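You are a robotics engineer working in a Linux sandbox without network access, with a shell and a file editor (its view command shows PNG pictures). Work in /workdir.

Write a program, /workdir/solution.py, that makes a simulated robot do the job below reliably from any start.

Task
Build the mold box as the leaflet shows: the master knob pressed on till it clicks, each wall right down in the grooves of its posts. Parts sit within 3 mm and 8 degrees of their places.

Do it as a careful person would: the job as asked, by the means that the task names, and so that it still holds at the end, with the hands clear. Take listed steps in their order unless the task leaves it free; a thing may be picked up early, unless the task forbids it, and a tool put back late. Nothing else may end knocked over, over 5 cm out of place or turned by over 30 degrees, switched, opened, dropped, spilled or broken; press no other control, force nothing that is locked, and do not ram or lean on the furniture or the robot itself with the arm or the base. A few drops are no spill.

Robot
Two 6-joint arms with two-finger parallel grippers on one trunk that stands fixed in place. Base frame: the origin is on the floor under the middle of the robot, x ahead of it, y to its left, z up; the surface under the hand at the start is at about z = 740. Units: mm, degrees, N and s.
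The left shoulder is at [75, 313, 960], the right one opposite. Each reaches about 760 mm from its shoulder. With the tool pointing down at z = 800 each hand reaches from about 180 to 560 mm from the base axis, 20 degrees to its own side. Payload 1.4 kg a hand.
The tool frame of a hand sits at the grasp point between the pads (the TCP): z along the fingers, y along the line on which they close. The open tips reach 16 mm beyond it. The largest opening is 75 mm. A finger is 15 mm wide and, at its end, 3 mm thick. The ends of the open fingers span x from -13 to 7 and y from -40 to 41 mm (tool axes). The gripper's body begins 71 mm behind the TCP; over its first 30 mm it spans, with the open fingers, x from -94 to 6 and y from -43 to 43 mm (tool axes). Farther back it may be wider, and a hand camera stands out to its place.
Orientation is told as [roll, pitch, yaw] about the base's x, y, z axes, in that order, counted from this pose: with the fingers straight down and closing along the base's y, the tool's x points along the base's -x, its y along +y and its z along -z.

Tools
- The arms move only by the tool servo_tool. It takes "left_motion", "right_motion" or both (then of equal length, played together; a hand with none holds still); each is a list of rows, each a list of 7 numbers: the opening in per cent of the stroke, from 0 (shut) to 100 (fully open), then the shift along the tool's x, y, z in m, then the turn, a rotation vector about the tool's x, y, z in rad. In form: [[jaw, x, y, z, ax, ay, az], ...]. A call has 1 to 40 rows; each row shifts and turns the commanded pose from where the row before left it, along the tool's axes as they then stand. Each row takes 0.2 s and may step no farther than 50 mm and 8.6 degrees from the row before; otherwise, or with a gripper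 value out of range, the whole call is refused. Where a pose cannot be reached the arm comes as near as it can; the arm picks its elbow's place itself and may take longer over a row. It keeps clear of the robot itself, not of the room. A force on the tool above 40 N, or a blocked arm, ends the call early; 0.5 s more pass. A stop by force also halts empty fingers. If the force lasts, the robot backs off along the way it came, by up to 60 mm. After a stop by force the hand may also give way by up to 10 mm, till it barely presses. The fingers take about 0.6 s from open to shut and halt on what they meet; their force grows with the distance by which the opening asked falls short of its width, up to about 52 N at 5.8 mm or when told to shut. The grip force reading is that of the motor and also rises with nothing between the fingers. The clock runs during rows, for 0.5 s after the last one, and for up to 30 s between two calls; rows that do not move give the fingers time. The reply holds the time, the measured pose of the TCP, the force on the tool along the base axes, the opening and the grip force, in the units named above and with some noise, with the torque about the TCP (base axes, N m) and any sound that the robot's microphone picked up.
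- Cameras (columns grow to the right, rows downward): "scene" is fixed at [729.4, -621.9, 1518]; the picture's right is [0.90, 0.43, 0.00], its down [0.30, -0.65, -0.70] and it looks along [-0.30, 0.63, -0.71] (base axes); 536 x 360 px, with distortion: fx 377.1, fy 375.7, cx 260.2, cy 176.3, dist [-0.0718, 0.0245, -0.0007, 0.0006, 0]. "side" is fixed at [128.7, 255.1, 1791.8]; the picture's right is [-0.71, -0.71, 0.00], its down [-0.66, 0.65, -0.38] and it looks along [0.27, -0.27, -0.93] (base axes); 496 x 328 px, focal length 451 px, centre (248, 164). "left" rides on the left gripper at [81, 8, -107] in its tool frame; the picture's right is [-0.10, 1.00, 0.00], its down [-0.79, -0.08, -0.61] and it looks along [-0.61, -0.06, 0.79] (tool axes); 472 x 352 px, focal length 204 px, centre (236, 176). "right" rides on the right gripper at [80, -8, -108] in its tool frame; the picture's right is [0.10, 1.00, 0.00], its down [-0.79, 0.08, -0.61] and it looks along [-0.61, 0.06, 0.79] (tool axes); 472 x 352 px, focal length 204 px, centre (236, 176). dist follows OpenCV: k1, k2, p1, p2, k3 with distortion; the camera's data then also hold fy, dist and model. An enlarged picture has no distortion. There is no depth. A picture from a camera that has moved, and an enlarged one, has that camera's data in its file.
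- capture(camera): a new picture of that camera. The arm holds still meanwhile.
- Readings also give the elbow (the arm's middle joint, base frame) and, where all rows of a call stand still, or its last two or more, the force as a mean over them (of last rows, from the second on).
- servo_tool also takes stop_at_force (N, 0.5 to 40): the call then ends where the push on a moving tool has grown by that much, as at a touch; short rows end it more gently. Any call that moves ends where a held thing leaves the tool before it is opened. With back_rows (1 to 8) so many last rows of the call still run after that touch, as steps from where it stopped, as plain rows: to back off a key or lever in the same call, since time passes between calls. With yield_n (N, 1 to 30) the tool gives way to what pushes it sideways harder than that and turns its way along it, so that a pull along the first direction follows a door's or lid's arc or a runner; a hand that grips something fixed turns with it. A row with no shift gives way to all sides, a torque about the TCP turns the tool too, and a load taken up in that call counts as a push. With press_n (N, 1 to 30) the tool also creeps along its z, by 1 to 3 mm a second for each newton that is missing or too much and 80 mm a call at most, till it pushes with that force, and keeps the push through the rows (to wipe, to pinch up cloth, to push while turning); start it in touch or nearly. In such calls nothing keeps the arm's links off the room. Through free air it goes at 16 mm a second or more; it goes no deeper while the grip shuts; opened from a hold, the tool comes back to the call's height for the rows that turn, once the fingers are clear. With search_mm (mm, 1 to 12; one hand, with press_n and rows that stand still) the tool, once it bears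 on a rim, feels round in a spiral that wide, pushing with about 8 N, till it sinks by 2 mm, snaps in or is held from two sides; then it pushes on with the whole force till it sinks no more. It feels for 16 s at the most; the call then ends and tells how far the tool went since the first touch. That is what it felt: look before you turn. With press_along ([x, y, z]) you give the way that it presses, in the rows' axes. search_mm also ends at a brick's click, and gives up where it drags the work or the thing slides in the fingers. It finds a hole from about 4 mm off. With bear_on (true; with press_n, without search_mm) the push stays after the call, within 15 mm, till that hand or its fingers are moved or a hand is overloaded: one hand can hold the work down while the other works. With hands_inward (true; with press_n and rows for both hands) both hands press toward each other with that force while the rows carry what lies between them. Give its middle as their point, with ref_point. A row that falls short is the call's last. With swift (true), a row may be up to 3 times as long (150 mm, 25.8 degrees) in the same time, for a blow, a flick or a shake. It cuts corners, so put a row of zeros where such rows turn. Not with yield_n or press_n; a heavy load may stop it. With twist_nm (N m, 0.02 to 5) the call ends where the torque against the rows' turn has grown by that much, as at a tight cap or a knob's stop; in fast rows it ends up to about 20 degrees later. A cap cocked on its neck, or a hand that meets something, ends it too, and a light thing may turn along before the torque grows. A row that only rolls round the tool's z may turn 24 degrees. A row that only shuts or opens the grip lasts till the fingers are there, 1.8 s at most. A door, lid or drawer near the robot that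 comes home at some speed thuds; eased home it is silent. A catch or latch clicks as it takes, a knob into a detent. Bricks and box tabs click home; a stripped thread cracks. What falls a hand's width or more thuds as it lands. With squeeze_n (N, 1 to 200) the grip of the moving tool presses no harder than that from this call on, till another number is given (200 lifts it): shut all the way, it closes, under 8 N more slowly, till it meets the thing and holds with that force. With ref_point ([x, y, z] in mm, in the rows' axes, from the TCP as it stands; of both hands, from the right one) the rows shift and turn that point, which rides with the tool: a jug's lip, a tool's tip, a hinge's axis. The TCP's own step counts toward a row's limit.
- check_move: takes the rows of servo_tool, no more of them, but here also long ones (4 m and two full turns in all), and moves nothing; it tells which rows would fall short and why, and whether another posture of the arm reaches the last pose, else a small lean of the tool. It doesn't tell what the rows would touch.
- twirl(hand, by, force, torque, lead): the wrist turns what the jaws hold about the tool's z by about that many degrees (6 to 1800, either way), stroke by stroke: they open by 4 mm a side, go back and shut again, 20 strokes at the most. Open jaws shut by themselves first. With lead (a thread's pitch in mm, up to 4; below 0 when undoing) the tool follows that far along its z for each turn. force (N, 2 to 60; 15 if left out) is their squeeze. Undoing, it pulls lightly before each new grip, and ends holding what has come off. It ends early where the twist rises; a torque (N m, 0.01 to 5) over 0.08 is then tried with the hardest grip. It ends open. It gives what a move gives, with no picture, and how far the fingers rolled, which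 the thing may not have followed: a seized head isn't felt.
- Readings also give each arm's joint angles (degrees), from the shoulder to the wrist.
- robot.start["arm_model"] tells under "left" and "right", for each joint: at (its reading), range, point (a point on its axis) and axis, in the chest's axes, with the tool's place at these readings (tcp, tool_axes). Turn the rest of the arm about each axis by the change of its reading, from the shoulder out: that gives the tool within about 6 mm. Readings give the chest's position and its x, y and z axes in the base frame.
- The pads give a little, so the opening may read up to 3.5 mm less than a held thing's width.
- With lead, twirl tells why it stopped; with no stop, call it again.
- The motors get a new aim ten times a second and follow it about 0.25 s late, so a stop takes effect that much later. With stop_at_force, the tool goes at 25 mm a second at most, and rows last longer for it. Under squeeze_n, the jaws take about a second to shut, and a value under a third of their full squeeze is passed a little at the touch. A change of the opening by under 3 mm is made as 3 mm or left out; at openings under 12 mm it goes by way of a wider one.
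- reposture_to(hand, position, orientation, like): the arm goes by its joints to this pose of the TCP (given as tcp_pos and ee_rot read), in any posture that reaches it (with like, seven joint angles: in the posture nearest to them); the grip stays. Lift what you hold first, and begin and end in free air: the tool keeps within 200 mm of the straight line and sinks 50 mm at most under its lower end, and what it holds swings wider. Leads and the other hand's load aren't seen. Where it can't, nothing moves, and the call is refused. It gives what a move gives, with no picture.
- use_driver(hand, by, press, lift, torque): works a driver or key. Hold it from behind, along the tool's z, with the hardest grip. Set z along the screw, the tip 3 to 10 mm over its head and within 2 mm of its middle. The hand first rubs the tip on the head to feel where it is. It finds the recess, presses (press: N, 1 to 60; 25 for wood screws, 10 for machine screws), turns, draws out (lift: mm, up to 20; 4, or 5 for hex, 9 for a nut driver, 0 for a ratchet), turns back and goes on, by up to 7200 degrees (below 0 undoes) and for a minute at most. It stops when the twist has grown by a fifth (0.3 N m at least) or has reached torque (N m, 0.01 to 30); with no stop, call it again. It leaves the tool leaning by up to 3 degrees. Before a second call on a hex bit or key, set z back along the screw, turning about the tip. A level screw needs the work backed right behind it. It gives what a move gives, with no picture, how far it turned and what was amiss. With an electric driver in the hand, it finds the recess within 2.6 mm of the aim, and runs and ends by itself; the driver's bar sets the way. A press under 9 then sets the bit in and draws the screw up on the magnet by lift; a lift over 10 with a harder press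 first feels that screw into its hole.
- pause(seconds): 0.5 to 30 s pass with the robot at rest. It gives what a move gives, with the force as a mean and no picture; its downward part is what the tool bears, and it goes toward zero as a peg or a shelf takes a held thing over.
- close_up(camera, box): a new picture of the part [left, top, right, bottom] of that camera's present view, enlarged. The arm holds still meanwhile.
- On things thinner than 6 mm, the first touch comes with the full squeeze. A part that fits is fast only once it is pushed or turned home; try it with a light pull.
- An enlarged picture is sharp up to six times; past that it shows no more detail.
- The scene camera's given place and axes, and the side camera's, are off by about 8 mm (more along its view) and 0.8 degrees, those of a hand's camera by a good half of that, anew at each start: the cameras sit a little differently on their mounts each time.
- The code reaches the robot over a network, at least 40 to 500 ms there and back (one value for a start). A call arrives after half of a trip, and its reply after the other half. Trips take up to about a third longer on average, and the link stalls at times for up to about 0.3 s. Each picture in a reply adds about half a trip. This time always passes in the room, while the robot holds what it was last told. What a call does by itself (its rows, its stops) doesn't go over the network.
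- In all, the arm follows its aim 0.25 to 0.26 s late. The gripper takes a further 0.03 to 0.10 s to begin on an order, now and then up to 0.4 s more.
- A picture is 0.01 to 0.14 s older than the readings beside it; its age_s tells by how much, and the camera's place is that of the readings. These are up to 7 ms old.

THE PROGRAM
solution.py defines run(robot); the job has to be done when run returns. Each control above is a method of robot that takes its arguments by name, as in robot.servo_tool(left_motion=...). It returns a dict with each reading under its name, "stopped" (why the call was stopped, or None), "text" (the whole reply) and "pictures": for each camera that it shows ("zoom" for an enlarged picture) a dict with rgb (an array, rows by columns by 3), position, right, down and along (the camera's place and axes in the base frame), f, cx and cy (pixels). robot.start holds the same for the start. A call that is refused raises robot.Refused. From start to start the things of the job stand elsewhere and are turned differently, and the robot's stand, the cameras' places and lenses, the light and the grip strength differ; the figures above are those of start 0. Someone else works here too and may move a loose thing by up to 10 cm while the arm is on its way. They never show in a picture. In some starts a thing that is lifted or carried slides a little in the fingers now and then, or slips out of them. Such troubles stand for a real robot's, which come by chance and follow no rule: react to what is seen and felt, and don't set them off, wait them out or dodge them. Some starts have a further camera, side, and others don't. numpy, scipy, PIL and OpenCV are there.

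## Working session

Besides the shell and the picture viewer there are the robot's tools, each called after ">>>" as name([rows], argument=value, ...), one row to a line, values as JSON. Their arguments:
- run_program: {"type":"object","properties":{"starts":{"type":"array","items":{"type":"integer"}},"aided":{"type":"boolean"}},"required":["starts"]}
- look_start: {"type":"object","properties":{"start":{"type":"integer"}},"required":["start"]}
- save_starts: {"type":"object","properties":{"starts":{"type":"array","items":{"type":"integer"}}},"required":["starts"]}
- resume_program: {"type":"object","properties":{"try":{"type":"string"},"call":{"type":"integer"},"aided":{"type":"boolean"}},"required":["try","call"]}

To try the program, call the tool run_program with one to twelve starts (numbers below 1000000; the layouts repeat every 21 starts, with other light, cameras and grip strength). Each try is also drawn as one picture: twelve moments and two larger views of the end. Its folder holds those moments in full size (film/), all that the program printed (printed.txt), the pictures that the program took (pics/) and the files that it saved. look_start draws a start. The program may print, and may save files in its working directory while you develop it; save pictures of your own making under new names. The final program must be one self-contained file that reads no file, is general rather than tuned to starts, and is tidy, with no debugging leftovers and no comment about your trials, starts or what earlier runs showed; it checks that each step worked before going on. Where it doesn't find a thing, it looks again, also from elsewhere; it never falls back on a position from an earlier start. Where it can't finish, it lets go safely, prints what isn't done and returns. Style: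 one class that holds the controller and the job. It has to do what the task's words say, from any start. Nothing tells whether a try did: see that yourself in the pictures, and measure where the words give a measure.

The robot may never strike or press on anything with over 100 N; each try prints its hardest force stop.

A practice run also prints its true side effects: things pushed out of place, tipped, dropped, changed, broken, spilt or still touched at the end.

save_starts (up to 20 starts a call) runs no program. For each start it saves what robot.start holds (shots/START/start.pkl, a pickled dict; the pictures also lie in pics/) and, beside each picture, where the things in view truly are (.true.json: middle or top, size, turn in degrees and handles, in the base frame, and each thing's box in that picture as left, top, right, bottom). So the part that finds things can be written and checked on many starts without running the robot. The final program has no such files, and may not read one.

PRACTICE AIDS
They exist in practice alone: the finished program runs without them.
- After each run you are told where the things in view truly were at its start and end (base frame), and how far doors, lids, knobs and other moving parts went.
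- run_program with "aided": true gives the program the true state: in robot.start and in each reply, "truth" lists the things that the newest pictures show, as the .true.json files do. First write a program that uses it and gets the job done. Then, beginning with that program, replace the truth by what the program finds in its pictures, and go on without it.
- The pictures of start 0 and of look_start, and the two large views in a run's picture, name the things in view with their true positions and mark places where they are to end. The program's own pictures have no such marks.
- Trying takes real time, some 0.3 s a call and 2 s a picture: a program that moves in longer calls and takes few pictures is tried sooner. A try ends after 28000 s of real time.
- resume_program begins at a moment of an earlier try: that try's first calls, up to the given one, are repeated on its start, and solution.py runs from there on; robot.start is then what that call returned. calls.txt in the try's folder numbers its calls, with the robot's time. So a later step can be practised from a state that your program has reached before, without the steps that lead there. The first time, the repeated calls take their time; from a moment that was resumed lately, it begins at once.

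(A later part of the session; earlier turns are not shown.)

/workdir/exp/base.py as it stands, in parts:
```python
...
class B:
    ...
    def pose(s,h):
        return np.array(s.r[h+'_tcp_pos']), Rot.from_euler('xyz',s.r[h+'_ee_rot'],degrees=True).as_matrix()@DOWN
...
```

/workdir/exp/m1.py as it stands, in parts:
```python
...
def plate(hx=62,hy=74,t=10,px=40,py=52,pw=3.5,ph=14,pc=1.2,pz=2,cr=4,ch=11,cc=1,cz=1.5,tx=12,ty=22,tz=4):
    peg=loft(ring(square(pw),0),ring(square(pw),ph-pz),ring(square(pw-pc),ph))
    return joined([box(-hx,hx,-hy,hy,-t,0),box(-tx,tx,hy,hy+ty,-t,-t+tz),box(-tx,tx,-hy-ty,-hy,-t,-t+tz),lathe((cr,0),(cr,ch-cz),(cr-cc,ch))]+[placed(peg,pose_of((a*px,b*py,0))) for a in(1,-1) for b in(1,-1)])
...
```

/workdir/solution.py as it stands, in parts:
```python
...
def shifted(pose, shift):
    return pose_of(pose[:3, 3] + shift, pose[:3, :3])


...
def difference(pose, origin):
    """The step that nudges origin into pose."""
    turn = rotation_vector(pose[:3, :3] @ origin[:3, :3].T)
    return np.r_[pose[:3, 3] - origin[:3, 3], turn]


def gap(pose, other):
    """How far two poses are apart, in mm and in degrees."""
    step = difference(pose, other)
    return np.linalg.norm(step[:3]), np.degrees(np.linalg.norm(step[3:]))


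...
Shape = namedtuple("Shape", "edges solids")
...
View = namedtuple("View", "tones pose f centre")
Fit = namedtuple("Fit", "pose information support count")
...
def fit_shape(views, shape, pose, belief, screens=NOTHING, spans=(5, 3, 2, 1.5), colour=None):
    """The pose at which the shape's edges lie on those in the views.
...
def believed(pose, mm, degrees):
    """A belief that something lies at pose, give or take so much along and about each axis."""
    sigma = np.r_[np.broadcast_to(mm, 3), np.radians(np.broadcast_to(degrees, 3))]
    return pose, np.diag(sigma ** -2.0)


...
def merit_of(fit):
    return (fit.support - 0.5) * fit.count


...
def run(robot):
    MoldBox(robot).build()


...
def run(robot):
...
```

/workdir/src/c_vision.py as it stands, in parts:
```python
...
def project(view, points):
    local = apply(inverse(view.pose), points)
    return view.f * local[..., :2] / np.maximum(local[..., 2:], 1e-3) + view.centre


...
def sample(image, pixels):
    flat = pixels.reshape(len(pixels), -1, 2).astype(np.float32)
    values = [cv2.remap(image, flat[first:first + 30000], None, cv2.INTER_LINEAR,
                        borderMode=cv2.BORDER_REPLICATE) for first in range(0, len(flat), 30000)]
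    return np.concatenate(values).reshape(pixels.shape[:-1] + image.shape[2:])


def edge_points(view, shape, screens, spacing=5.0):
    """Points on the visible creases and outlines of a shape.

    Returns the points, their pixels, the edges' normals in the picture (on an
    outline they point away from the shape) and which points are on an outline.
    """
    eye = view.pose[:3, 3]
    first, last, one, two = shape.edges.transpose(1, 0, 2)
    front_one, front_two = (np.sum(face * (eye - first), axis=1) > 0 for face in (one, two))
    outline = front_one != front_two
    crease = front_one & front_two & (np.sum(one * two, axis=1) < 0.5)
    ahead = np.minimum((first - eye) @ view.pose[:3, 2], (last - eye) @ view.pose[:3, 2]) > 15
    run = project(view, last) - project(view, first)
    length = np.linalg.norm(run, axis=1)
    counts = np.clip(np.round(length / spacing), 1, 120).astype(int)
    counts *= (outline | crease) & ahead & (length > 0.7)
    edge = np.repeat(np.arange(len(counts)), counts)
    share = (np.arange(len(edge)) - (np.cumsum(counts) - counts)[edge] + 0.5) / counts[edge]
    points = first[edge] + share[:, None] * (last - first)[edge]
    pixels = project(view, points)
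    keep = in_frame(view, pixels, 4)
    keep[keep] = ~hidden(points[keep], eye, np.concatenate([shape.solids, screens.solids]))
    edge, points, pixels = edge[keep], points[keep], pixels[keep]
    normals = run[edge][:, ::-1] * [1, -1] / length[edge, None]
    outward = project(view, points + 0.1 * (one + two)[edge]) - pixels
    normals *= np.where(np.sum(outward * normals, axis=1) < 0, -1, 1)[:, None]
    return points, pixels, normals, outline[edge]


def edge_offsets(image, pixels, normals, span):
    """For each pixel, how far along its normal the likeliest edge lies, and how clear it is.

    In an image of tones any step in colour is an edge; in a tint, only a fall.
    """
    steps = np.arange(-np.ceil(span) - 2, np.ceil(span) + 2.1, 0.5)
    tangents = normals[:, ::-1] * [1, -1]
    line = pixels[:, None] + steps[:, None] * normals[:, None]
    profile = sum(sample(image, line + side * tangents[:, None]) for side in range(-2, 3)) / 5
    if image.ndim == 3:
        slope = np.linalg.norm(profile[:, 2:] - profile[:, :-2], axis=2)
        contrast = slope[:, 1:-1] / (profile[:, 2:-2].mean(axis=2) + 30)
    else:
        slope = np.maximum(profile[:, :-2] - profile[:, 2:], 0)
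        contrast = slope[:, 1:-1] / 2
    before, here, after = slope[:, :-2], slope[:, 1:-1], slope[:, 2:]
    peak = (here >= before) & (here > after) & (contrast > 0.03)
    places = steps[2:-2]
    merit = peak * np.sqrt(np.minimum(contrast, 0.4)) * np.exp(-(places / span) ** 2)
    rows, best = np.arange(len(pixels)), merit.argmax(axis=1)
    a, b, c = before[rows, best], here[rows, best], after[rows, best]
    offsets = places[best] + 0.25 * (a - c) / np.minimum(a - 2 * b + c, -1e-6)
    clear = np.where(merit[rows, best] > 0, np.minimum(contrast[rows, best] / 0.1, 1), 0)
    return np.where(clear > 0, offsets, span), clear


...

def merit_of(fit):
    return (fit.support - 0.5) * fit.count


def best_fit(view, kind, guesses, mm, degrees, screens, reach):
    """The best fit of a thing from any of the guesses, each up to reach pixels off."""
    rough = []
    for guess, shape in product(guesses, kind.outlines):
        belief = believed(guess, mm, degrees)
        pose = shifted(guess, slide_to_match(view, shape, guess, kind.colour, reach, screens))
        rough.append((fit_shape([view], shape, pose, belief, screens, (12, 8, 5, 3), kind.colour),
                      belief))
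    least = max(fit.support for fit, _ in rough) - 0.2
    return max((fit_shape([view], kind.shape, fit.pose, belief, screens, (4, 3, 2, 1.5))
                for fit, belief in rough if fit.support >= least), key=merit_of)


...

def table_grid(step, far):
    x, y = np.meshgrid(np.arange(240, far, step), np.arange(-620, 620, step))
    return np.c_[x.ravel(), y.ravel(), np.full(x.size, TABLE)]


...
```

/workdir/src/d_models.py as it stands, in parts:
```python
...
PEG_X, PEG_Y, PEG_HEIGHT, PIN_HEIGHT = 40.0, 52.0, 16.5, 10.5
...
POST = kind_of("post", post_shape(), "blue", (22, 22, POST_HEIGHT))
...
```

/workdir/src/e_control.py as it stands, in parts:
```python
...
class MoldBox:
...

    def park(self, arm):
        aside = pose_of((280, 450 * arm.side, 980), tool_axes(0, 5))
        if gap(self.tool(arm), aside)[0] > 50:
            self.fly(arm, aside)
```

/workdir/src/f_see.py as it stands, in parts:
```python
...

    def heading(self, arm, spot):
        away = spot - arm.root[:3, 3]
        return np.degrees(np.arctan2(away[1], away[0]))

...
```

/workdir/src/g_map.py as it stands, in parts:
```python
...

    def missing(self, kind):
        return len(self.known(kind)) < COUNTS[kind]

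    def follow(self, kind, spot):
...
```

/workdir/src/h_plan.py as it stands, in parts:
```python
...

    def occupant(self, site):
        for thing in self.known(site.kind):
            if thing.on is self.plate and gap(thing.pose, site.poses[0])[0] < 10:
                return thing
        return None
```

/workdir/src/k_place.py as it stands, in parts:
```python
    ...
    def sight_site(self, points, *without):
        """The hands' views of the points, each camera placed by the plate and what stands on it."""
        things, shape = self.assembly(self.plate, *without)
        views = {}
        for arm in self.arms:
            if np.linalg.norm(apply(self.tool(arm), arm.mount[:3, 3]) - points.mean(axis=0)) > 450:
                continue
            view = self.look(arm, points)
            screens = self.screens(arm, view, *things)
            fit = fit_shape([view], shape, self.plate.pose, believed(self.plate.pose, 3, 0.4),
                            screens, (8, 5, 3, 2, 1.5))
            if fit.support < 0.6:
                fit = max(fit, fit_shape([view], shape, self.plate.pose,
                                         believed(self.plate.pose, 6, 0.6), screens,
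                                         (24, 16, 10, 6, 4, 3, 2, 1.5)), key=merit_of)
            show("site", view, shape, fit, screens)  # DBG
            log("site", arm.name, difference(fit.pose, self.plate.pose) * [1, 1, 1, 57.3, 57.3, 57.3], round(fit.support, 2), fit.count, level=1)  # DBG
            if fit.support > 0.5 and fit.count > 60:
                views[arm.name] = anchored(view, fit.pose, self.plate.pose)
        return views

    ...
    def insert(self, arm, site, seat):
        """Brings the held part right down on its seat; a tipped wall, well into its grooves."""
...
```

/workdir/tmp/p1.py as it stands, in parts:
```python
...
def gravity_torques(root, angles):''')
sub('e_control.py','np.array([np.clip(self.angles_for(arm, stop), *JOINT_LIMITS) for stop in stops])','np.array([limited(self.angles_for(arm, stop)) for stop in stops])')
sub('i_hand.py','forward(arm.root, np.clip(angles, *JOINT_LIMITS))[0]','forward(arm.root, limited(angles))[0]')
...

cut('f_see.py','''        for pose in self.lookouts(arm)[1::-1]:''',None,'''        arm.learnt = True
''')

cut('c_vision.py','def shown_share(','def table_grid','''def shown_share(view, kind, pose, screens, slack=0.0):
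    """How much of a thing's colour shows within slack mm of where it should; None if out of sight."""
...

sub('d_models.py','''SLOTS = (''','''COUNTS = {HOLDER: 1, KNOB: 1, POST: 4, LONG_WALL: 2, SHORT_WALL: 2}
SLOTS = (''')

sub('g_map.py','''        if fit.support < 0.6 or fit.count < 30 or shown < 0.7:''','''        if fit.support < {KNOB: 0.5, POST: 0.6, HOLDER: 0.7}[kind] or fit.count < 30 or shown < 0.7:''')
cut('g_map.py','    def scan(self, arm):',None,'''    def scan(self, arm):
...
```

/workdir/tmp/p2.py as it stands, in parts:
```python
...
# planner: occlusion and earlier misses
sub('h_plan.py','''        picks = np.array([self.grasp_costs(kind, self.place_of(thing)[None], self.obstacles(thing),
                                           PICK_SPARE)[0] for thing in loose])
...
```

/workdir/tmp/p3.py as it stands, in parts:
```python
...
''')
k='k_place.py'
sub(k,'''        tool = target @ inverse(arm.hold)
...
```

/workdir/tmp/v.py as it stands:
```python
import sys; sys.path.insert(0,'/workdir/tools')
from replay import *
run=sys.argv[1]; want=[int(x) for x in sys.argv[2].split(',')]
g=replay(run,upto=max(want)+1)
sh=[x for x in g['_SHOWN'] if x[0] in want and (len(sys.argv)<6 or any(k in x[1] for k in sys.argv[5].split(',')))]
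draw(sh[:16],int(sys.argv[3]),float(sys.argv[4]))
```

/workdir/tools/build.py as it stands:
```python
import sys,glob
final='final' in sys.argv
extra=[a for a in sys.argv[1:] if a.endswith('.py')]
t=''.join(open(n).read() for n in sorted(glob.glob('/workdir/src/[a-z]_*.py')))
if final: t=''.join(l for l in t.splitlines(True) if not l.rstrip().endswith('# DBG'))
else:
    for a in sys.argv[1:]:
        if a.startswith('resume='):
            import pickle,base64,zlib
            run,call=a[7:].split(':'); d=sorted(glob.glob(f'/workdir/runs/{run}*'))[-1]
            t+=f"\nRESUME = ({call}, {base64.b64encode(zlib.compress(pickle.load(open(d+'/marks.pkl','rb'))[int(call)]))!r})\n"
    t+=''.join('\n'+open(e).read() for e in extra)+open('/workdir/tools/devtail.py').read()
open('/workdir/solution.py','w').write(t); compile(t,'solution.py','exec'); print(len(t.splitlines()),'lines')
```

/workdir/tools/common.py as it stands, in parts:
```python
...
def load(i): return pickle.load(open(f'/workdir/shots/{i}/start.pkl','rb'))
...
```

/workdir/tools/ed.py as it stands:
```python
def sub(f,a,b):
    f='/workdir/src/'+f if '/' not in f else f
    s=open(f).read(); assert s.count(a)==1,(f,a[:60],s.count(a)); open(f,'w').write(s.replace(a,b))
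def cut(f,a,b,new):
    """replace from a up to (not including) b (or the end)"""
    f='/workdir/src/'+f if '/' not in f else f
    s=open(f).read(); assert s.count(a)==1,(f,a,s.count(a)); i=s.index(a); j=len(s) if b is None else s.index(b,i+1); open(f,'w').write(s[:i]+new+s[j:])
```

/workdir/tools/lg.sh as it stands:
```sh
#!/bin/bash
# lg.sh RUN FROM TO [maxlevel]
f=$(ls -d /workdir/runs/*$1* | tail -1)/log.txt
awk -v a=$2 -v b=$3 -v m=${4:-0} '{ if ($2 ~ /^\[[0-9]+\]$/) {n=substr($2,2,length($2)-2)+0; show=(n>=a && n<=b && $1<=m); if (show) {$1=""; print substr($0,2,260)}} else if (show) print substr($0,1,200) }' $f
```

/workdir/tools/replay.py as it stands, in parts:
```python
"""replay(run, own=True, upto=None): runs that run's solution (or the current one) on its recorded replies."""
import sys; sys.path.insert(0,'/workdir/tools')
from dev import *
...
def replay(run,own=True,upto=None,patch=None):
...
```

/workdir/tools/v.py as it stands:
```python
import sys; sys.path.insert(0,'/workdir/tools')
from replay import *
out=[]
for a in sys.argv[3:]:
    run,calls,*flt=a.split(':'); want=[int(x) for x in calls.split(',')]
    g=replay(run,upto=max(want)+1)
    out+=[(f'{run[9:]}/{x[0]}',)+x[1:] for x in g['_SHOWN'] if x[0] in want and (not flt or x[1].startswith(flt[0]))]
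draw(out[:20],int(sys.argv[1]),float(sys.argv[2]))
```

```bash
cd /workdir; tools/lg.sh 038_start249 106 120 1 | cut -c1-330 | grep -v "site"; grep -h "remark" runs/038_start249/log.txt | cut -c1-400; tools/lg.sh 038_start228 118 150 0 | cut -c1-150;  python3 tools/v.py 3 0.85 038_start228:92,88:both 038_start249:87,97:site
```

```text
[106] send right 4 [41.88 13.51 84.88] [-7.4, -5.2, 17.3] None
[106] bear [0 0 0] [ -0.67 7.43 -17.89] [-0.72 -0.27 -3.18] [-7.4, -5.2, 17.3]
[107] send right 4 [49.42 16.47 97.02] [-8.5, -6.6, 21.9] None
[107] bear [0 0 0] [ -0.78 8.67 -20.88] [-0.57 -0.51 -4.18] [-8.5, -6.6, 21.9]
[108] send right 4 [ 56.79 20.01 109.4 ] [-9.4, -7.0, 23.8] None
[108] bear [0 0 0] [ -0.89 9.9 -23.86] [-1.03 -0.89 -4.77] [-9.4, -7.0, 23.8]
[109] send right 4 [ 64.55 23.94 121.36] [-9.6, -5.5, 26.0] None
[109] bear [0 0 0] [ -1. 11.14 -26.84] [-1.58 -1.06 -5.48] [-9.6, -5.5, 26.0]
[110] send right 4 [ 76.17 25.54 139.31] [0.9, 0.1, 1.0] stopped in row 4 (right hand): the arm was blocked; the commanded pose is now the measured one
[110] remark ['heard: snap', 'stopped in row 4 (right hand): the arm was blocked; the commanded pose is now the measured one']
[111] send right 2 [ 2.16 -0.15 4.35] [-0.5, -0.4, 2.4] None
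[112] send right 3 [1.26 0.25 1.65] [-2.9, -2.2, 2.1] None
[113] send right 7 [ -2.49 -3.02 -15.73] [1.9, 1.1, -1.1] None
[113] rise [-1.88 -1.88 41.34 -0.48 0.81 0.04]
[113] checkpoint 113
[115] stands knob [ 0.03 -0.09 0.5 -0.29 0.36 0.19] 0.86 235 2
[115] checkpoint 115
[115] plan post 1.87 left 154
[117] send right 31 [ 2.26 -1.59 -1.38] [3.8, -0.5, 0.7] None
[118] send left 15 [3.21 0.23 5.46] [-0.8, 0.0, 1.1] None
[119] notches [0.06 0.3 0.3 0.02]
[119] part post 10 [-0.57 0.13 0.88 0. 0. 0.32]
0 [110] remark ['heard: snap', 'stopped in row 4 (right hand): the arm was blocked; the commanded pose is now the measured one']
[118] bear [ 0.02 -0.25 8. ] [-0. -0. -2.5] [ 2.48 0.67 10.35] [2.9, 0.6, 3.4]
[119] bear [0.23 0.3 8. ] [-0. -0. -2.5] [1.81 0.81 9.95] [-5.1, -4.1, 4.0]
[120] bear [-0.49 -0.09 8. ] [-0. -0. -2.5] [1.5 0.77 9.97] [-7.6, -6.0, 3.3]
[121] bear [ 0.53 -0.34 8. ] [-0. -0. -2.5] [ 2.49 0.56 10.82] [9.2, 4.8, 2.5]
[122] bear [-0.19 0.72 8. ] [-0. 0. -2.5] [ 1.26 1.21 10.15] [0.6, -0.2, 4.7]
[123] bear [-0.4 -0.78 8. ] [-0. -0. -2.5] [ 1.39 -0.9 9.99] [-11.9, -6.6, 5.1]
[124] bear [0.94 0.34 8. ] [-0. 0. -2.5] [-0.27 2.37 2.46] [0.0, -1.1, 1.3]
[126] both [-1.38 -0.09 2.66 -0.04 -0.02 -2.19] [ 0.51 -0.14 0.11] 0.72 165 2
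[126] over [ 0.11 0.4 1.99 -0.38 -0.17 -0. ]
[127] bear [0 0 0] [ 4.82 -0.12 -11.99] [-0.04 -0.55 -1.08] [2.7, -0.2, 12.1]
[128] bear [0 0 0] [ 6.03 -0.15 -14.99] [-0.65 0.73 -2.59] [-12.5, -7.8, 14.3]
[129] bear [0 0 0] [ 7.23 -0.19 -17.99] [-0.75 -0.08 -2.91] [-4.2, -3.9, 19.0]
[130] bear [0 0 0] [ 8.44 -0.22 -20.98] [-1.24 0.75 -4.2 ] [-10.0, -7.9, 21.1]
[131] bear [0 0 0] [ 9.64 -0.25 -23.98] [-1.46 -0.44 -4.79] [-6.2, -4.4, 24.5]
[132] remark ['heard: snap']
[132] bear [0 0 0] [ 10.85 -0.28 -26.98] [-1.91 -0.61 -6.37] [-5.9, -4.9, 26.3]
[133] bear [0 0 0] [ 0. -0. -0.] [ 0.61 -0.77 1.08] [10.4, 5.2, -0.8]
[136] checkpoint 136
[138] stands knob [-0.12 -0.12 0.43 0. 0.14 -0.15] 0.79 268 2
[138] checkpoint 138
[138] plan post 2.05 left 155
[141] part post 10 [-0.34 0.45 0.96 0. 0. 0.49]
[146] part post 3 [1.54 0.54 1.35 0. 0. 0.88]
[148] grip 21.4 50.6 [ 0.25 0.77 -0.54]
[149] checkpoint 149
[149] goal post [604.1 105.7 751.8] 0.0 1.83
[150] watch 3 0.8
replay ended at call 93 of 429
replay ended at call 98 of 425
```

View /workdir/tmp/a.png

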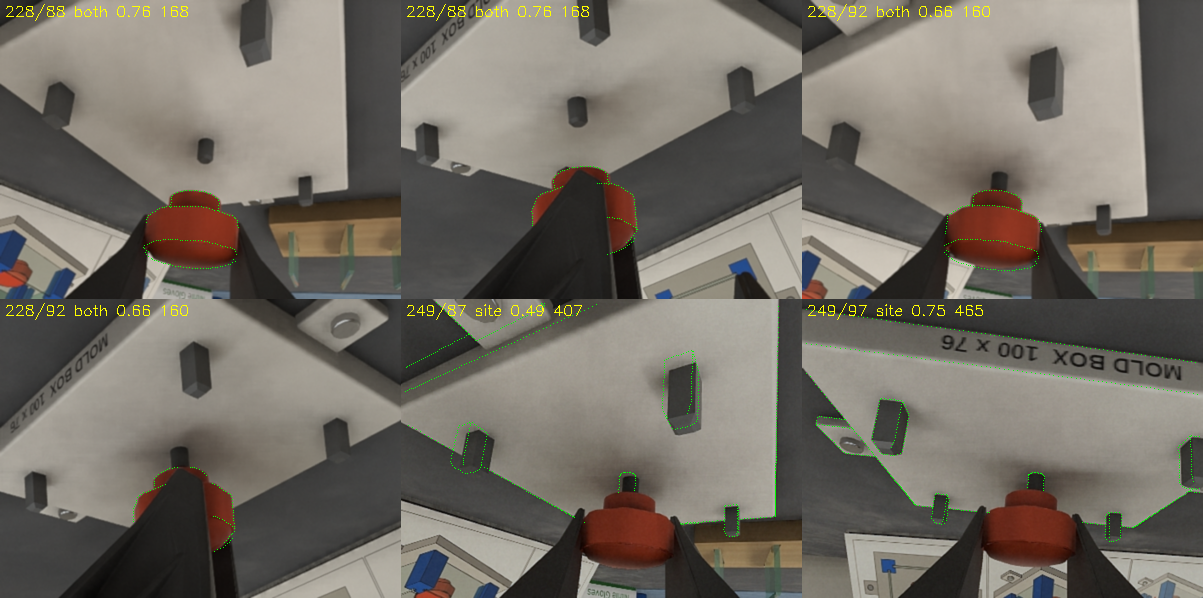

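```bash
cd /workdir; tools/lg.sh 038_start228 87 113 1 | grep "site" | cut -c1-120; grep -h "fit site" runs/03[3478]_*/log.txt | awk '{print $5}' | python3 -c "
import sys,numpy as np
v=np.array([float(x) for x in sys.stdin]); print(len(v),np.histogram(v,[0,.5,.55,.6,.65,.7,.75,.8,.9,1.01]))"
cat > exp/m25.py <<'E'
import sys; sys.path.insert(0,'/workdir/tools')
from replay import *
def patch(g):
    old=g['show']
    def show(name,view,shape,fit,screens=None):
        if name=='site': KEEP.append((len(g['_CALLS']),view._replace(tones=view.tones.astype(np.float16))._asdict(),tuple(shape),tuple(fit),tuple(screens),g['job'].plate.pose.copy())) if fit.support<0.76 else None
    g['show']=show
KEEP=[]; replay(sys.argv[1],patch=patch); pickle.dump(KEEP,open(f'tmp/sites/{sys.argv[1]}.pkl','wb'))
E
mkdir -p tmp/sites; ls runs | grep ^038 | OMP_NUM_THREADS=1 timeout 560 xargs -P 2 -I{} sh -c 'python3 exp/m25.py {} > /dev/null 2>&1'; ls -la tmp/sites
```

```text
[87] site right [-1.96 2.68 0.61 0.18 0.32 0.11] 0.86 348
[88] site left [-0.2 -1.35 1.23 -0.1 -0.14 -0.12] 0.8 335
[91] site right [-2.35 -0.28 0.84 0.7 0.49 0.23] 0.6 433
[92] site left [-0.28 -0.86 0.72 -0.07 -0.12 -0.07] 0.78 430
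[104] site right [ 0.05 -0.31 -0.02 -0.04 0.17 -0.33] 0.88 356
[105] site left [-0.09 -1.24 0.56 -0.14 -0.02 -0.11] 0.87 480
[108] site right [-1.1 2.22 1.17 0.23 0.3 0.04] 0.86 372
[109] site left [-0.43 -0.8 0.51 -0.08 -0.09 -0.11] 0.78 425
[112] site right [-2.37 -0.96 0.75 0.6 0.66 0.15] 0.5 359
[113] site left [-0.35 -0.77 0.46 -0.07 -0.13 -0.12] 0.76 409
5160 (array([   1,    1,   17,  107,  302,  577,  911, 2678,  566]), array([0.  , 0.5 , 0.55, 0.6 , 0.65, 0.7 , 0.75, 0.8 , 0.9 , 1.01]))
total 340316
drwxr-xr-x  2 agent agent     4096 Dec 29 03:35 .
drwxr-xr-x 13 agent agent     4096 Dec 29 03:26 ..
-rw-r--r--  1 agent agent 18999278 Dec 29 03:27 038_start222.pkl
-rw-r--r--  1 agent agent 23194278 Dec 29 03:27 038_start223.pkl
-rw-r--r--  1 agent agent 31693734 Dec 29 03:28 038_start224.pkl
-rw-r--r--  1 agent agent 23303731 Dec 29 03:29 038_start225.pkl
-rw-r--r--  1 agent agent 61806453 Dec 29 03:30 038_start226.pkl
-rw-r--r--  1 agent agent 28848479 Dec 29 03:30 038_start227.pkl
-rw-r--r--  1 agent agent 28705742 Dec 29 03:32 038_start228.pkl
-rw-r--r--  1 agent agent  8934307 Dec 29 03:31 038_start229.pkl
-rw-r--r--  1 agent agent 20120703 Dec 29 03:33 038_start230.pkl
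-rw-r--r--  1 agent agent 32018954 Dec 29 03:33 038_start244.pkl
-rw-r--r--  1 agent agent 25787447 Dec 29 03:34 038_start249.pkl
-rw-r--r--  1 agent agent 45035505 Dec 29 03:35 038_start250.pkl
```

```bash
cd /workdir; cat > exp/m26.py <<'E'
import sys,pickle,glob,time,numpy as np
g={}; exec(open('/workdir/solution.py').read(),g); globals().update({k:v for k,v in g.items() if not k.startswith('__')})
n=0;T=0
for f in sorted(glob.glob('/workdir/tmp/sites/*.pkl'))[int(sys.argv[1])::2]:
    for call,v,shape,fit,screens,plate in pickle.load(open(f,'rb')):
        v['tones']=v['tones'].astype(np.float32); view=View(**v); shape=Shape(*shape); fit=Fit(*fit); screens=Shape(*screens); n+=1
        t=time.process_time()
        fits=[fit_shape([view],shape,shifted(plate,s),believed(shifted(plate,s),3,.4),screens,(8,5,3,2,1.5)) for s in ((4,0,0),(-4,0,0),(0,4,0),(0,-4,0))]
        T+=time.process_time()-t
        b=max(fits,key=merit_of)
        if merit_of(b)>merit_of(fit) and (b.support>fit.support+.04 or gap(b.pose,fit.pose)[0]>1):
            print(f[-7:-4],call,'%.2f %d -> %.2f %d'%(fit.support,fit.count,b.support,b.count),difference(b.pose,fit.pose)*[1,1,1,57,57,57],[round(float(x.support),2) for x in fits])
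print(n,T/n)
E
(OMP_NUM_THREADS=1 python3 exp/m26.py 0 > tmp/o1.txt 2>&1 & OMP_NUM_THREADS=1 python3 exp/m26.py 1 > tmp/o2.txt 2>&1; wait); cat tmp/o1.txt tmp/o2.txt
```

```text
222 376 0.70 758 -> 0.70 768 [-0.62 -2.88  1.34 -0.45  0.03 -0.39] [0.24, 0.7, 0.7, 0.69]
224 78 0.73 409 -> 0.96 412 [ 0.05  0.76 -0.08 -0.27  0.   -0.04] [0.29, 0.5, 0.96, 0.3]
224 387 0.65 590 -> 0.66 588 [ 1.51 -0.   -0.38 -0.07 -0.33  0.23] [0.66, 0.36, 0.42, 0.46]
224 396 0.72 597 -> 0.74 596 [ 2.2   2.07 -1.72  0.55  0.23  0.14] [0.74, 0.73, 0.72, 0.4]
226 373 0.59 988 -> 0.65 991 [ 0.16 -1.72  1.03 -0.18  0.2   0.37] [0.65, 0.18, 0.28, 0.18]
228 91 0.60 433 -> 0.77 442 [-0.06  3.98 -0.56 -0.39 -0.27 -0.01] [0.19, 0.45, 0.77, 0.54]
228 112 0.50 359 -> 0.83 377 [-0.1   4.46 -0.47 -0.32 -0.39 -0.02] [0.22, 0.77, 0.83, 0.45]
228 404 0.69 790 -> 0.70 786 [-0.28 -1.29  0.65 -0.19 -0.04 -0.25] [0.36, 0.7, 0.65, 0.69]
228 418 0.70 589 -> 0.71 595 [ 1.1  -0.17 -0.67 -0.15 -0.33  0.25] [0.71, 0.6, 0.69, 0.32]
249 87 0.49 407 -> 0.82 422 [-0.1   3.28 -0.37 -0.24 -0.34 -0.01] [0.21, 0.82, 0.79, 0.44]
249 97 0.75 465 -> 0.81 466 [-0.7   0.17  0.   -0.15 -0.18 -0.12] [0.38, 0.81, 0.74, 0.45]
249 414 0.66 519 -> 0.70 520 [ 0.78 -0.02 -0.43 -0.2  -0.1   0.36] [0.7, 0.61, 0.66, 0.31]
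169 0.2961383642781063
223 319 0.70 656 -> 0.82 638 [-0.72 -0.09  1.41 -0.15  1.73  0.08] [0.81, 0.44, 0.82, 0.35]
223 323 0.69 646 -> 0.80 644 [-0.69 -0.1   1.39 -0.17  1.76  0.07] [0.79, 0.43, 0.8, 0.38]
223 340 0.63 786 -> 0.82 777 [-0.79 -0.05  1.38 -0.16  1.82  0.1 ] [0.82, 0.43, 0.82, 0.3]
223 357 0.63 446 -> 0.83 426 [-1.18  0.12  1.34  0.24  1.97 -0.04] [0.83, 0.43, 0.63, 0.35]
223 361 0.64 445 -> 0.81 423 [-1.09  0.21  1.28  0.28  1.94 -0.  ] [0.81, 0.43, 0.64, 0.37]
223 374 0.63 357 -> 0.64 358 [ 1.28 -0.39 -0.08 -0.07  0.28 -0.13] [0.64, 0.34, 0.63, 0.42]
223 384 0.68 565 -> 0.70 564 [ 3.26  1.52 -2.36  0.33 -0.34  0.28] [0.7, 0.52, 0.68, 0.66]
225 85 0.69 398 -> 0.72 395 [-1.61  0.15  0.13 -0.12 -0.3  -0.02] [0.49, 0.72, 0.69, 0.43]
225 373 0.71 615 -> 0.74 612 [ 1.26  0.   -0.22 -0.22 -0.41  0.18] [0.74, 0.37, 0.71, 0.45]
227 393 0.63 693 -> 0.69 695 [-0.13  0.02  0.19 -0.29 -0.03 -0.24] [0.64, 0.61, 0.69, 0.4]
244 344 0.67 581 -> 0.70 591 [ 1.27 -0.22 -0.35  0.41  0.   -0.23] [0.7, 0.39, 0.67, 0.38]
244 387 0.61 479 -> 0.65 485 [ 1.85 -0.33 -0.15  0.38  0.16 -0.02] [0.65, 0.59, 0.6, 0.46]
244 403 0.66 561 -> 0.67 559 [ 3.21  1.52 -2.15  0.48 -0.38  0.26] [0.67, 0.53, 0.66, 0.43]
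244 404 0.64 839 -> 0.68 842 [ 0.1  -0.01 -0.04 -0.18  0.32  0.14] [0.68, 0.63, 0.63, 0.37]
250 407 0.65 683 -> 0.67 684 [-0.09  1.16 -0.57  0.01  0.02 -0.09] [0.2, 0.67, 0.66, 0.64]
146 0.30876714167123287
```

```bash
cd /workdir; cat > tmp/e.py <<'E'
import sys; sys.path.insert(0,'/workdir/tools')
from ed import *
f='k_place.py'
cut(f,'''            fit = fit_shape([view], shape, self.plate.pose, believed(self.plate.pose, 3, 0.4),''','''            show("site"''','''            fit = fit_about(view, shape, self.plate.pose, screens)
''')
sub('c_vision.py','''def best_fit(view, kind,''','''def fit_about(view, shape, pose, screens):
    """Fits a shape that lies near a pose; while the fit is poor, from all round it as well."""
    best = fit_shape([view], shape, pose, believed(pose, 3, 0.4), screens, (8, 5, 3, 2, 1.5))
    for shift in ((4, 0, 0), (-4, 0, 0), (0, 4, 0), (0, -4, 0)):
        if best.support < 0.78:
            guess = shifted(pose, shift)
            best = max(best, fit_shape([view], shape, guess, believed(guess, 3, 0.4), screens,
                                       (8, 5, 3, 2, 1.5)), key=merit_of)
    if best.support < 0.6:
        best = max(best, fit_shape([view], shape, pose, believed(pose, 6, 0.6), screens,
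                                   (24, 16, 10, 6, 4, 3, 2, 1.5)), key=merit_of)
    return best


def best_fit(view, kind,''')
E
python3 tmp/e.py; rm -rf tmp/sites; python3 tools/build.py final; awk 'length>100{print FILENAME": "FNR": "length": "$0}' solution.py; grep -n "log(\|show(\|checkpoint\|DBG\|remarks\|open(" solution.py; cat > tmp/lint.py <<'E'
import ast,re,builtins,symtable
s=open('/workdir/solution.py').read(); t=ast.parse(s)
names=[n.name for n in ast.walk(t) if isinstance(n,(ast.FunctionDef,ast.ClassDef))]
for n in t.body:
    if isinstance(n,ast.Assign):
        names+=[x.id for y in n.targets for x in ast.walk(y) if isinstance(x,ast.Name)]
    if isinstance(n,(ast.Import,ast.ImportFrom)): names+=[a.asname or a.name for a in n.names]
used=[n.id for n in ast.walk(t) if isinstance(n,ast.Name) and isinstance(n.ctx,ast.Load)]+[n.attr for n in ast.walk(t) if isinstance(n,ast.Attribute)]
print('unused',[n for n in names if n not in used])
g={}; exec(s,g)
def walk(tab):
    for sym in tab.get_symbols():
        if sym.is_global() and sym.is_referenced() and sym.get_name() not in g and not hasattr(builtins,sym.get_name()): print('undefined',tab.get_name(),sym.get_name())
        if tab.get_type()=='function' and sym.is_local() and sym.get_name() in g: print('shadows',tab.get_name(),sym.get_name())
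    for c in tab.get_children(): walk(c)
walk(symtable.symtable(s,'x','exec'))
for f in ast.walk(t):
    if isinstance(f,ast.FunctionDef):
        loads={n.id for n in ast.walk(f) if isinstance(n,ast.Name) and isinstance(n.ctx,ast.Load)}
        st={n.id for n in ast.walk(f) if isinstance(n,ast.Name) and isinstance(n.ctx,ast.Store)}|{a.arg for a in f.args.args}
        if st-loads-{'_'}: print('unused local',f.name,st-loads-{'_'})
attrs={n.attr for n in ast.walk(t) if isinstance(n,ast.Attribute) and isinstance(n.value,ast.Name) and n.value.id=='self' and isinstance(n.ctx,ast.Load)}
stores={n.attr for n in ast.walk(t) if isinstance(n,ast.Attribute) and isinstance(n.ctx,ast.Store)}
print('missing attrs',[a for a in attrs if not hasattr(g['MoldBox'],a) and a not in stores])
E
python3 tmp/lint.py
```

```text
2001 lines
unused ['__init__']
undefined top y
undefined top angle
undefined top drawback
shadows edge_points run
shadows edge_offsets line
shadows goals site
shadows plan site
shadows occupant site
shadows insert site
shadows place site
shadows mount_part site
shadows genexpr site
shadows left_undone site
unused local joint_errors {'self'}
unused local mount {'self'}
unused local limbs {'self'}
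unused local clearance {'self'}
unused local heading {'self'}
unused local walls_in {'self'}
unused local strain {'self'}
unused local stages {'self'}
unused local fit_held {'self'}
unused local carrying {'self'}
missing attrs []
```

```bash
cd /workdir; cat > tmp/e.py <<'E'
import sys,re; sys.path.insert(0,'/workdir/tools')
from ed import *
s=open('/workdir/src/d_models.py').read(); s=re.sub(r'\bsite\(','site_of(',s); open('/workdir/src/d_models.py','w').write(s)
sub('d_models.py','''    [site_of(POST, PEG_X, -PEG_Y, [90], PEG_HEIGHT), site_of(POST, PEG_X, PEG_Y, [180], PEG_HEIGHT)],
    [site_of(POST, -PEG_X, -PEG_Y, [0], PEG_HEIGHT), site_of(POST, -PEG_X, PEG_Y, [270], PEG_HEIGHT)],
''','''    [site_of(POST, PEG_X, y, [yaw], PEG_HEIGHT) for y, yaw in ((-PEG_Y, 90), (PEG_Y, 180))],
    [site_of(POST, -PEG_X, y, [yaw], PEG_HEIGHT) for y, yaw in ((-PEG_Y, 0), (PEG_Y, 270))],
''')
f='c_vision.py'
sub(f,'''    run = project(view, last) - project(view, first)
    length = np.linalg.norm(run, axis=1)
''','''    course = project(view, last) - project(view, first)
    length = np.linalg.norm(course, axis=1)
''')
sub(f,'normals = run[edge]','normals = course[edge]')
sub(f,'''    line = pixels[:, None] + steps[:, None] * normals[:, None]
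    profile = sum(sample(image, line + side''','''    across = pixels[:, None] + steps[:, None] * normals[:, None]
    profile = sum(sample(image, across + side''')
sub(f,'''def merit_of(fit):
''','''def merit_of(fit):
    """Half of how many more edge points agree with a fit than do not."""
''')
sub(f,'''def table_grid(step, far):
''','''def table_grid(step, far):
    """Places all over the table, as far ahead as given."""
''')
sub('g_map.py','''    def missing(self, kind):
''','''    def missing(self, kind):
        """Whether the map lacks a thing of the kind."""
''')
sub('h_plan.py','''    def occupant(self, site):
''','''    def occupant(self, site):
        """The part on a site, or None."""
''')
sub('f_see.py','''    def heading(self, arm, spot):
''','''    def heading(self, arm, spot):
        """The direction from an arm's root to a spot, in degrees."""
''')
sub('e_control.py','''    def park(self, arm):
''','''    def park(self, arm):
        """Takes a hand aside, clear of the work."""
''')
E
python3 tmp/e.py; python3 tools/build.py final; awk 'length>100{print FILENAME": "FNR": "length": "$0}' solution.py; python3 tmp/lint.py | grep -v "unused local\|undefined top"; sed -n 1,22p solution.py; grep -n "^STEPS" -A9 solution.py; grep -n "^# The controller" -A92 solution.py | cut -d- -f2- ; tail -42 solution.py
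```

```text
2007 lines
unused ['run', '__init__']
missing attrs []
"""Builds the mold box in the leaflet's order: knob, four posts, long walls, short walls.

The arms are soft and their readings are off by degrees, so each is first calibrated on the base
plate with its hand camera. The parts are found by fitting their shapes to pictures. One hand
takes a part and lines it up over its place while the other watches from the side; the part is
felt in and pressed home, and a last look makes sure that it stands right down.
"""

from collections import Counter, namedtuple
from dataclasses import make_dataclass
from itertools import product

import cv2
import numpy as np
from scipy.optimize import linear_sum_assignment
from scipy.spatial import ConvexHull
from scipy.spatial.transform import Rotation

# ---------------------------------------------------------------------------
# Rigid motions. A pose is a 4 x 4 matrix; lengths are in mm.
# ---------------------------------------------------------------------------

679:STEPS = (
680-    [site_of(KNOB, 0, 0, range(0, 360, 30), PIN_HEIGHT - 1.5)],
681-    [site_of(POST, PEG_X, y, [yaw], PEG_HEIGHT) for y, yaw in ((-PEG_Y, 90), (PEG_Y, 180))],
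682-    [site_of(POST, -PEG_X, y, [yaw], PEG_HEIGHT) for y, yaw in ((-PEG_Y, 0), (PEG_Y, 270))],
683-    [site_of(LONG_WALL, PEG_X, 0, [90, 270], POST_HEIGHT)],
684-    [site_of(LONG_WALL, -PEG_X, 0, [90, 270], POST_HEIGHT)],
685-    [site_of(SHORT_WALL, 0, y, [0, 180], POST_HEIGHT) for y in (PEG_Y, -PEG_Y)],
686-)
687-
688-# A grasp is the tool's pose on a part, the part's width there, and what speaks against it.
786:# The controller and the job.
# ---------------------------------------------------------------------------

# An arm's errors: six joint offsets, six sags per N m, and a nudge of its camera about the TCP.
ERROR_MEAN = np.r_[np.zeros(6), np.radians([0, 0, 0.2, 0.1, 0.3, 0]), np.zeros(6)]
ERROR_SPREAD = np.r_[np.radians([2.5] * 6 + [0.01, 0.1, 0.1, 0.2, 0.3, 0.1]), [0.7] * 3,
                     np.radians([0.5] * 3)]
MODEL_SPREAD = np.r_[[0.3] * 3, np.radians([0.08] * 3)]
BACKLASH = np.radians(0.1)
DEAD_BAND = np.radians([0.2, 0.45, 0.55, 0.5, 0.27, 0.3])
STIFFNESS = np.array([80.0, 80.0, 80.0, 10.0, 10.0, 10.0])
USUAL_TORQUES = np.array([0, 9.0, 5.0, 0.5, 0, 0])

PATIENCE, SETBACK_WEAR = 40, 3  # steps allowed for each part, and how many a setback counts for
SEATED, FLUSH = 2.0, 2.5  # how high over its seat a part may seem, in the hand and once let go
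STAND_OFF = 50.0  # from how high over a part the hand comes down on it
PICK_SPARE, RELEASE_SPARE = 18.0, 12.0  # how much wider than a part the jaws open
REGRASP_COST = 3.0

# A thing's pose counts from the thing that it is on, if any.
Thing = make_dataclass("Thing", "kind pose on".split(), eq=False)

# Where an arm's camera saw the plate, with the arm's angles and the torques on its joints.
Sighting = namedtuple("Sighting", "arm angles torques plate noise")

# Where a held part goes next, how it is tipped there, and what each grasp costs from there on.
Goal = namedtuple("Goal", "seat lean costs")

Arm = make_dataclass("Arm", [
    "name", "side", "root",
    "errors",   # what its readings are off by
    "learnt",   # whether these have been found
    "mount",    # its camera's pose on the tool
    "frame",    # that camera's whole view, as the robot tells it
    "grey",     # the table's colour to that camera
    "aim",      # the commanded pose
    "astray",   # whether a stop has left that in doubt
    "lead",     # how far each joint is commanded ahead, against its friction
    "jaw",      # the commanded opening
    "held",     # the thing in the hand
    "hold",     # that thing's pose in the tool
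    "grasp",    # which of its grasps that is
    "site",     # where it is bound for
    "lean",     # how it is to be tipped there
], eq=False)


class Setback(Exception):
    """A step did not work."""


class MoldBox:
    """Builds the mold box with two soft arms, by what their hand cameras see."""

    def __init__(self, robot):
        self.robot, self.reply = robot, robot.start
        self.arms = [self.new_arm("right", -1), self.new_arm("left", 1)]
        self.failures = (Setback, robot.Refused, np.linalg.LinAlgError)
        self.things = [Thing(BEAM, pose_of(robot.start["chest position"]), None)]
        self.plate = None
        self.sightings = []
        self.misses = []  # the arms and tool poses that did not work
        self.unchecked = []  # the parts on the plate that are yet to be seen right down
        self.snapped = False
        self.inspected = False

    def new_arm(self, name, side):
        start = self.robot.start
        chest = pose_of(start["chest position"], np.array(start["chest axes"]).T)
        x, y, _ = start["arm_model"][name]["point"][0]
        aim, camera = tool_pose(start, name), camera_pose(start["pictures"][name])
        mount, grey = inverse(aim) @ camera, np.full(3, 100.0)
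        return Arm(name, side, root=upright(apply(chest, (x, y, 0))), errors=ERROR_MEAN.copy(),
                   learnt=False, mount=mount, frame=view_of(start["pictures"][name], mount, grey),
                   grey=grey, aim=aim, astray=False, lead=np.zeros(6), jaw=FULL_OPENING,
                   held=None, hold=None, grasp=None, site=None, lean=np.eye(4))

    # -- Where a hand is ----------------------------------------------------

    def reading(self, arm):
        return tool_pose(self.reply, arm.name)

    def opening(self, arm):
        return self.reply[arm.name + "_gripper_width"]

    def joint_errors(self, arm, angles):
        return arm.errors[:6] + arm.errors[6:12] * gravity_torques(arm.root, angles)

    def tool(self, arm, reading=None):
        """The tool's true pose at a reading, by default the latest."""
        angles = backward(arm.root, self.reading(arm) if reading is None else reading)
        return forward(arm.root, angles + self.joint_errors(arm, angles))[0]

        costs = self.grasp_costs(arm.held.kind, stages, obstacles, RELEASE_SPARE)
        arm.lean = np.eye(4)
        costs += [self.mistrust(arm.held.kind, stage) for stage in stages]
        stage = stages[costs[:, self.arms.index(arm), arm.grasp].argmin()]
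        self.misses.append((self.arms.index(arm), stage @ GRASPS[arm.held.kind].poses[arm.grasp]))
        self.set_down(arm, stage)

    def withdraw(self, arm):
        """Leaves a hand empty and clear of the work."""
        for attempt in range(4):
            try:
                self.recover()
                if arm.held and attempt < 3:
                    self.lay_aside(arm)
                elif arm.held:
                    self.let_go(arm)
                return self.park(arm)
            except self.failures as setback:
                print(f"While withdrawing, {setback}.")

    def build(self):
        """Does step after step, trying again after a setback, till done or out of patience."""
        wear, setback = Counter(), None
        while (self.left_undone() or not self.inspected) and wear[self.progress()] < PATIENCE:
            wear[self.progress()] += SETBACK_WEAR if setback else 1
            try:
                if setback:
                    self.recover()
                self.advance()
                setback = None
            except self.failures as error:
                setback = str(error)
        for arm in self.arms:
            self.withdraw(arm)
        if self.left_undone():
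            print(f"Not done: {'; '.join(self.left_undone())}. Last setback: {setback}.")
        else:
            print("The mold box is built.")


def run(robot):
    MoldBox(robot).build()
```

```bash
cd /workdir; cp solution.py tmp/final_v1.py; ls pics | head -20; ls tmp | head -60 | tr '\n' ' '; ls runs | head -8; ls runs/001*/pics 2>/dev/null | head
```

```text
a.png b.png cal.pkl e.py final_v1.py held hs l.txt lint.py m8.txt o1.txt o2.txt p1.py p2.py p3.py p4.py posts_026_start0.pkl posts_026_start2.pkl posts_026_start3.pkl q1.py q2.py q3.py q4.py q5.py q6.py sol_m8.py src_bak1 src_bak2 src_bak3 src_bak4_12of12 src_bak5 src_bak6 src_bak7 src_bak8_run038 t1.py t2.py t3.py t4.py v.py v2.py v3.py w.py 002_start0
004_start0
005_start0
006_start0
007_start0
007_start14
007_start4
007_start9
```

```bash
cd /workdir; cat > exp/m27.py <<'E'
import sys; sys.path.insert(0,'/workdir/tools')
import pickle,cv2,numpy as np
start,calls=pickle.load(open('runs/038_start225/calls.pkl','rb'))
pics=[(i,p['rgb']) for i,(n,kw,r) in enumerate(calls) if n=='capture' for p in r['pictures'].values()]
best=sorted(pics,key=lambda x:-(x[1].min(2)>150).mean())[:2]
cv2.imwrite('tmp/a.png',np.hstack([cv2.resize(p[::-1,::-1,::-1],None,fx=1.6,fy=1.6,interpolation=cv2.INTER_CUBIC) for i,p in best]))
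E
python3 exp/m27.py; cat start0/pics/000_scene.json | head -c 600; ls shots/0; python3 -c "
import json,glob
f=glob.glob('/workdir/shots/0/pics/*scene*.true.json')[0]; d=json.load(open(f)); print(json.dumps(d)[:200]); print([t for t in (d if isinstance(d,list) else sum([v for v in d.values() if isinstance(v,list)],[])) if 'knob' in str(t) or 'plate' in str(t)])"
```

```text
{"position": [729.4, -621.9, 1518.0], "right": [0.9048, 0.4258, 0.0], "down": [0.3038, -0.6455, -0.7007], "along": [-0.2984, 0.634, -0.7134], "f": 377.1, "cx": 260.2, "cy": 176.3, "fy": 375.7, "dist": [-0.0718, 0.0245, -0.0007, 0.0006, 0], "model": "radial", "age_s": 0.032}pics
start.pkl
{"time_s": 0.0, "things": [{"name": "corner post", "centre": [370.0, -3.0, 765.0], "size": [22.0, 22.0, 50.0], "yaw": 109.0, "tilt": 0, "foot_top_z": [740.0, 790.0], "box": [230, 172, 239, 191]}, {"na
[{'name': 'master knob', 'centre': [618.0, -132.0, 755.0], 'size': [42.0, 42.0, 30.0], 'yaw': 66.0, 'tilt': 0, 'foot_top_z': [740.0, 770.0], 'box': [293, 242, 312, 260]}]
```

View /workdir/tmp/a.png

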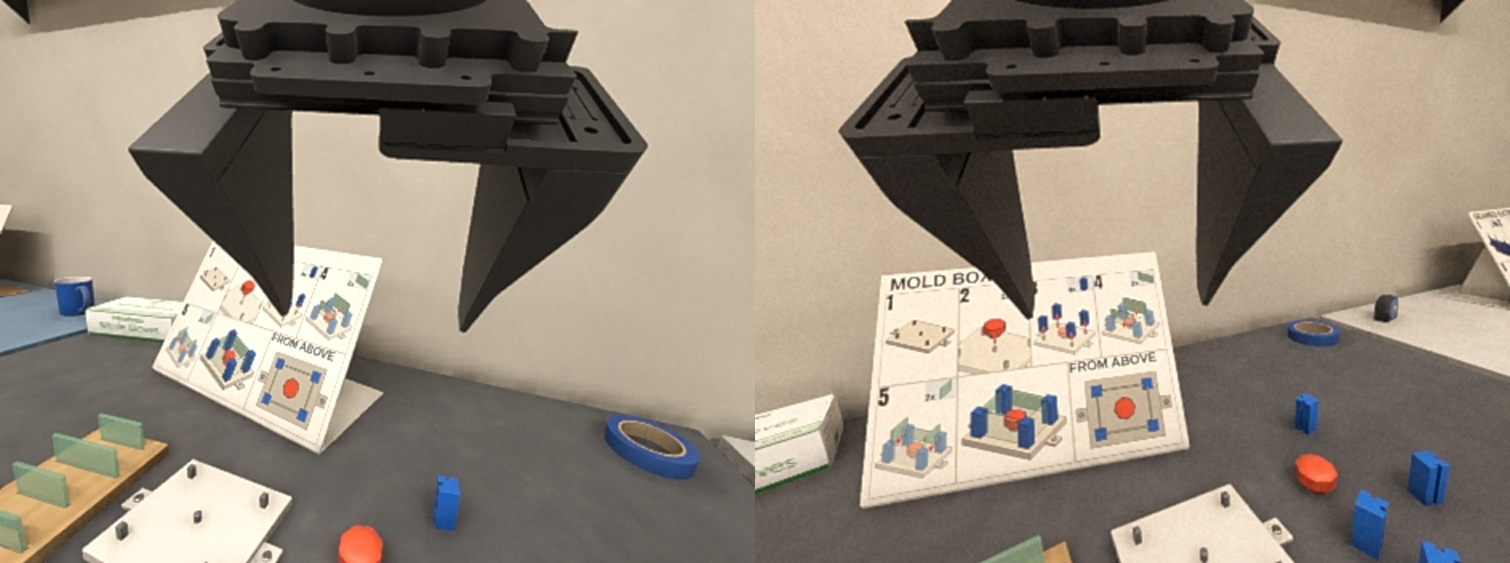

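```bash
cd /workdir; cat >> exp/m27.py <<'E'
print([(i,calls[i][1]) for i,p in best])
E
python3 exp/m27.py; cat > solution.py <<'E'
import cv2, numpy as np
def run(robot):
    out=[]
    for x,y in ((472-(1125-755)/1.6, 352-408/1.6),(472-(993-755)/1.6, 352-338/1.6),(472-(1316-755)/1.6, 352-472/1.6)):
        p=robot.close_up(camera="right", box=[x-39,y-29,x+39,y+29])["pictures"]["zoom"]["rgb"]
        out.append(p[::-1,::-1,::-1])
    cv2.imwrite("leaflet_zoom.png", np.hstack(out))
E
```

```text
[(54, {'camera': 'right'}), (40, {'camera': 'left'})]
```

```bash
cd /workdir && wc -l solution.py && cat solution.py | head -50 && ls && ls runs 2>/dev/null | tail -20
```

```text
7 solution.py
import cv2, numpy as np
def run(robot):
    out=[]
    for x,y in ((472-(1125-755)/1.6, 352-408/1.6),(472-(993-755)/1.6, 352-338/1.6),(472-(1316-755)/1.6, 352-472/1.6)):
        p=robot.close_up(camera="right", box=[x-39,y-29,x+39,y+29])["pictures"]["zoom"]["rgb"]
        out.append(p[::-1,::-1,::-1])
    cv2.imwrite("leaflet_zoom.png", np.hstack(out))
exp
pics
runs
shots
solution.py
src
start0
tmp
tools
037_start214
037_start215
037_start216
037_start217
037_start218
037_start219
037_start220
037_start221
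038_start222
038_start223
038_start224
038_start225
038_start226
038_start227
038_start228
038_start229
038_start230
038_start244
038_start249
038_start250
```

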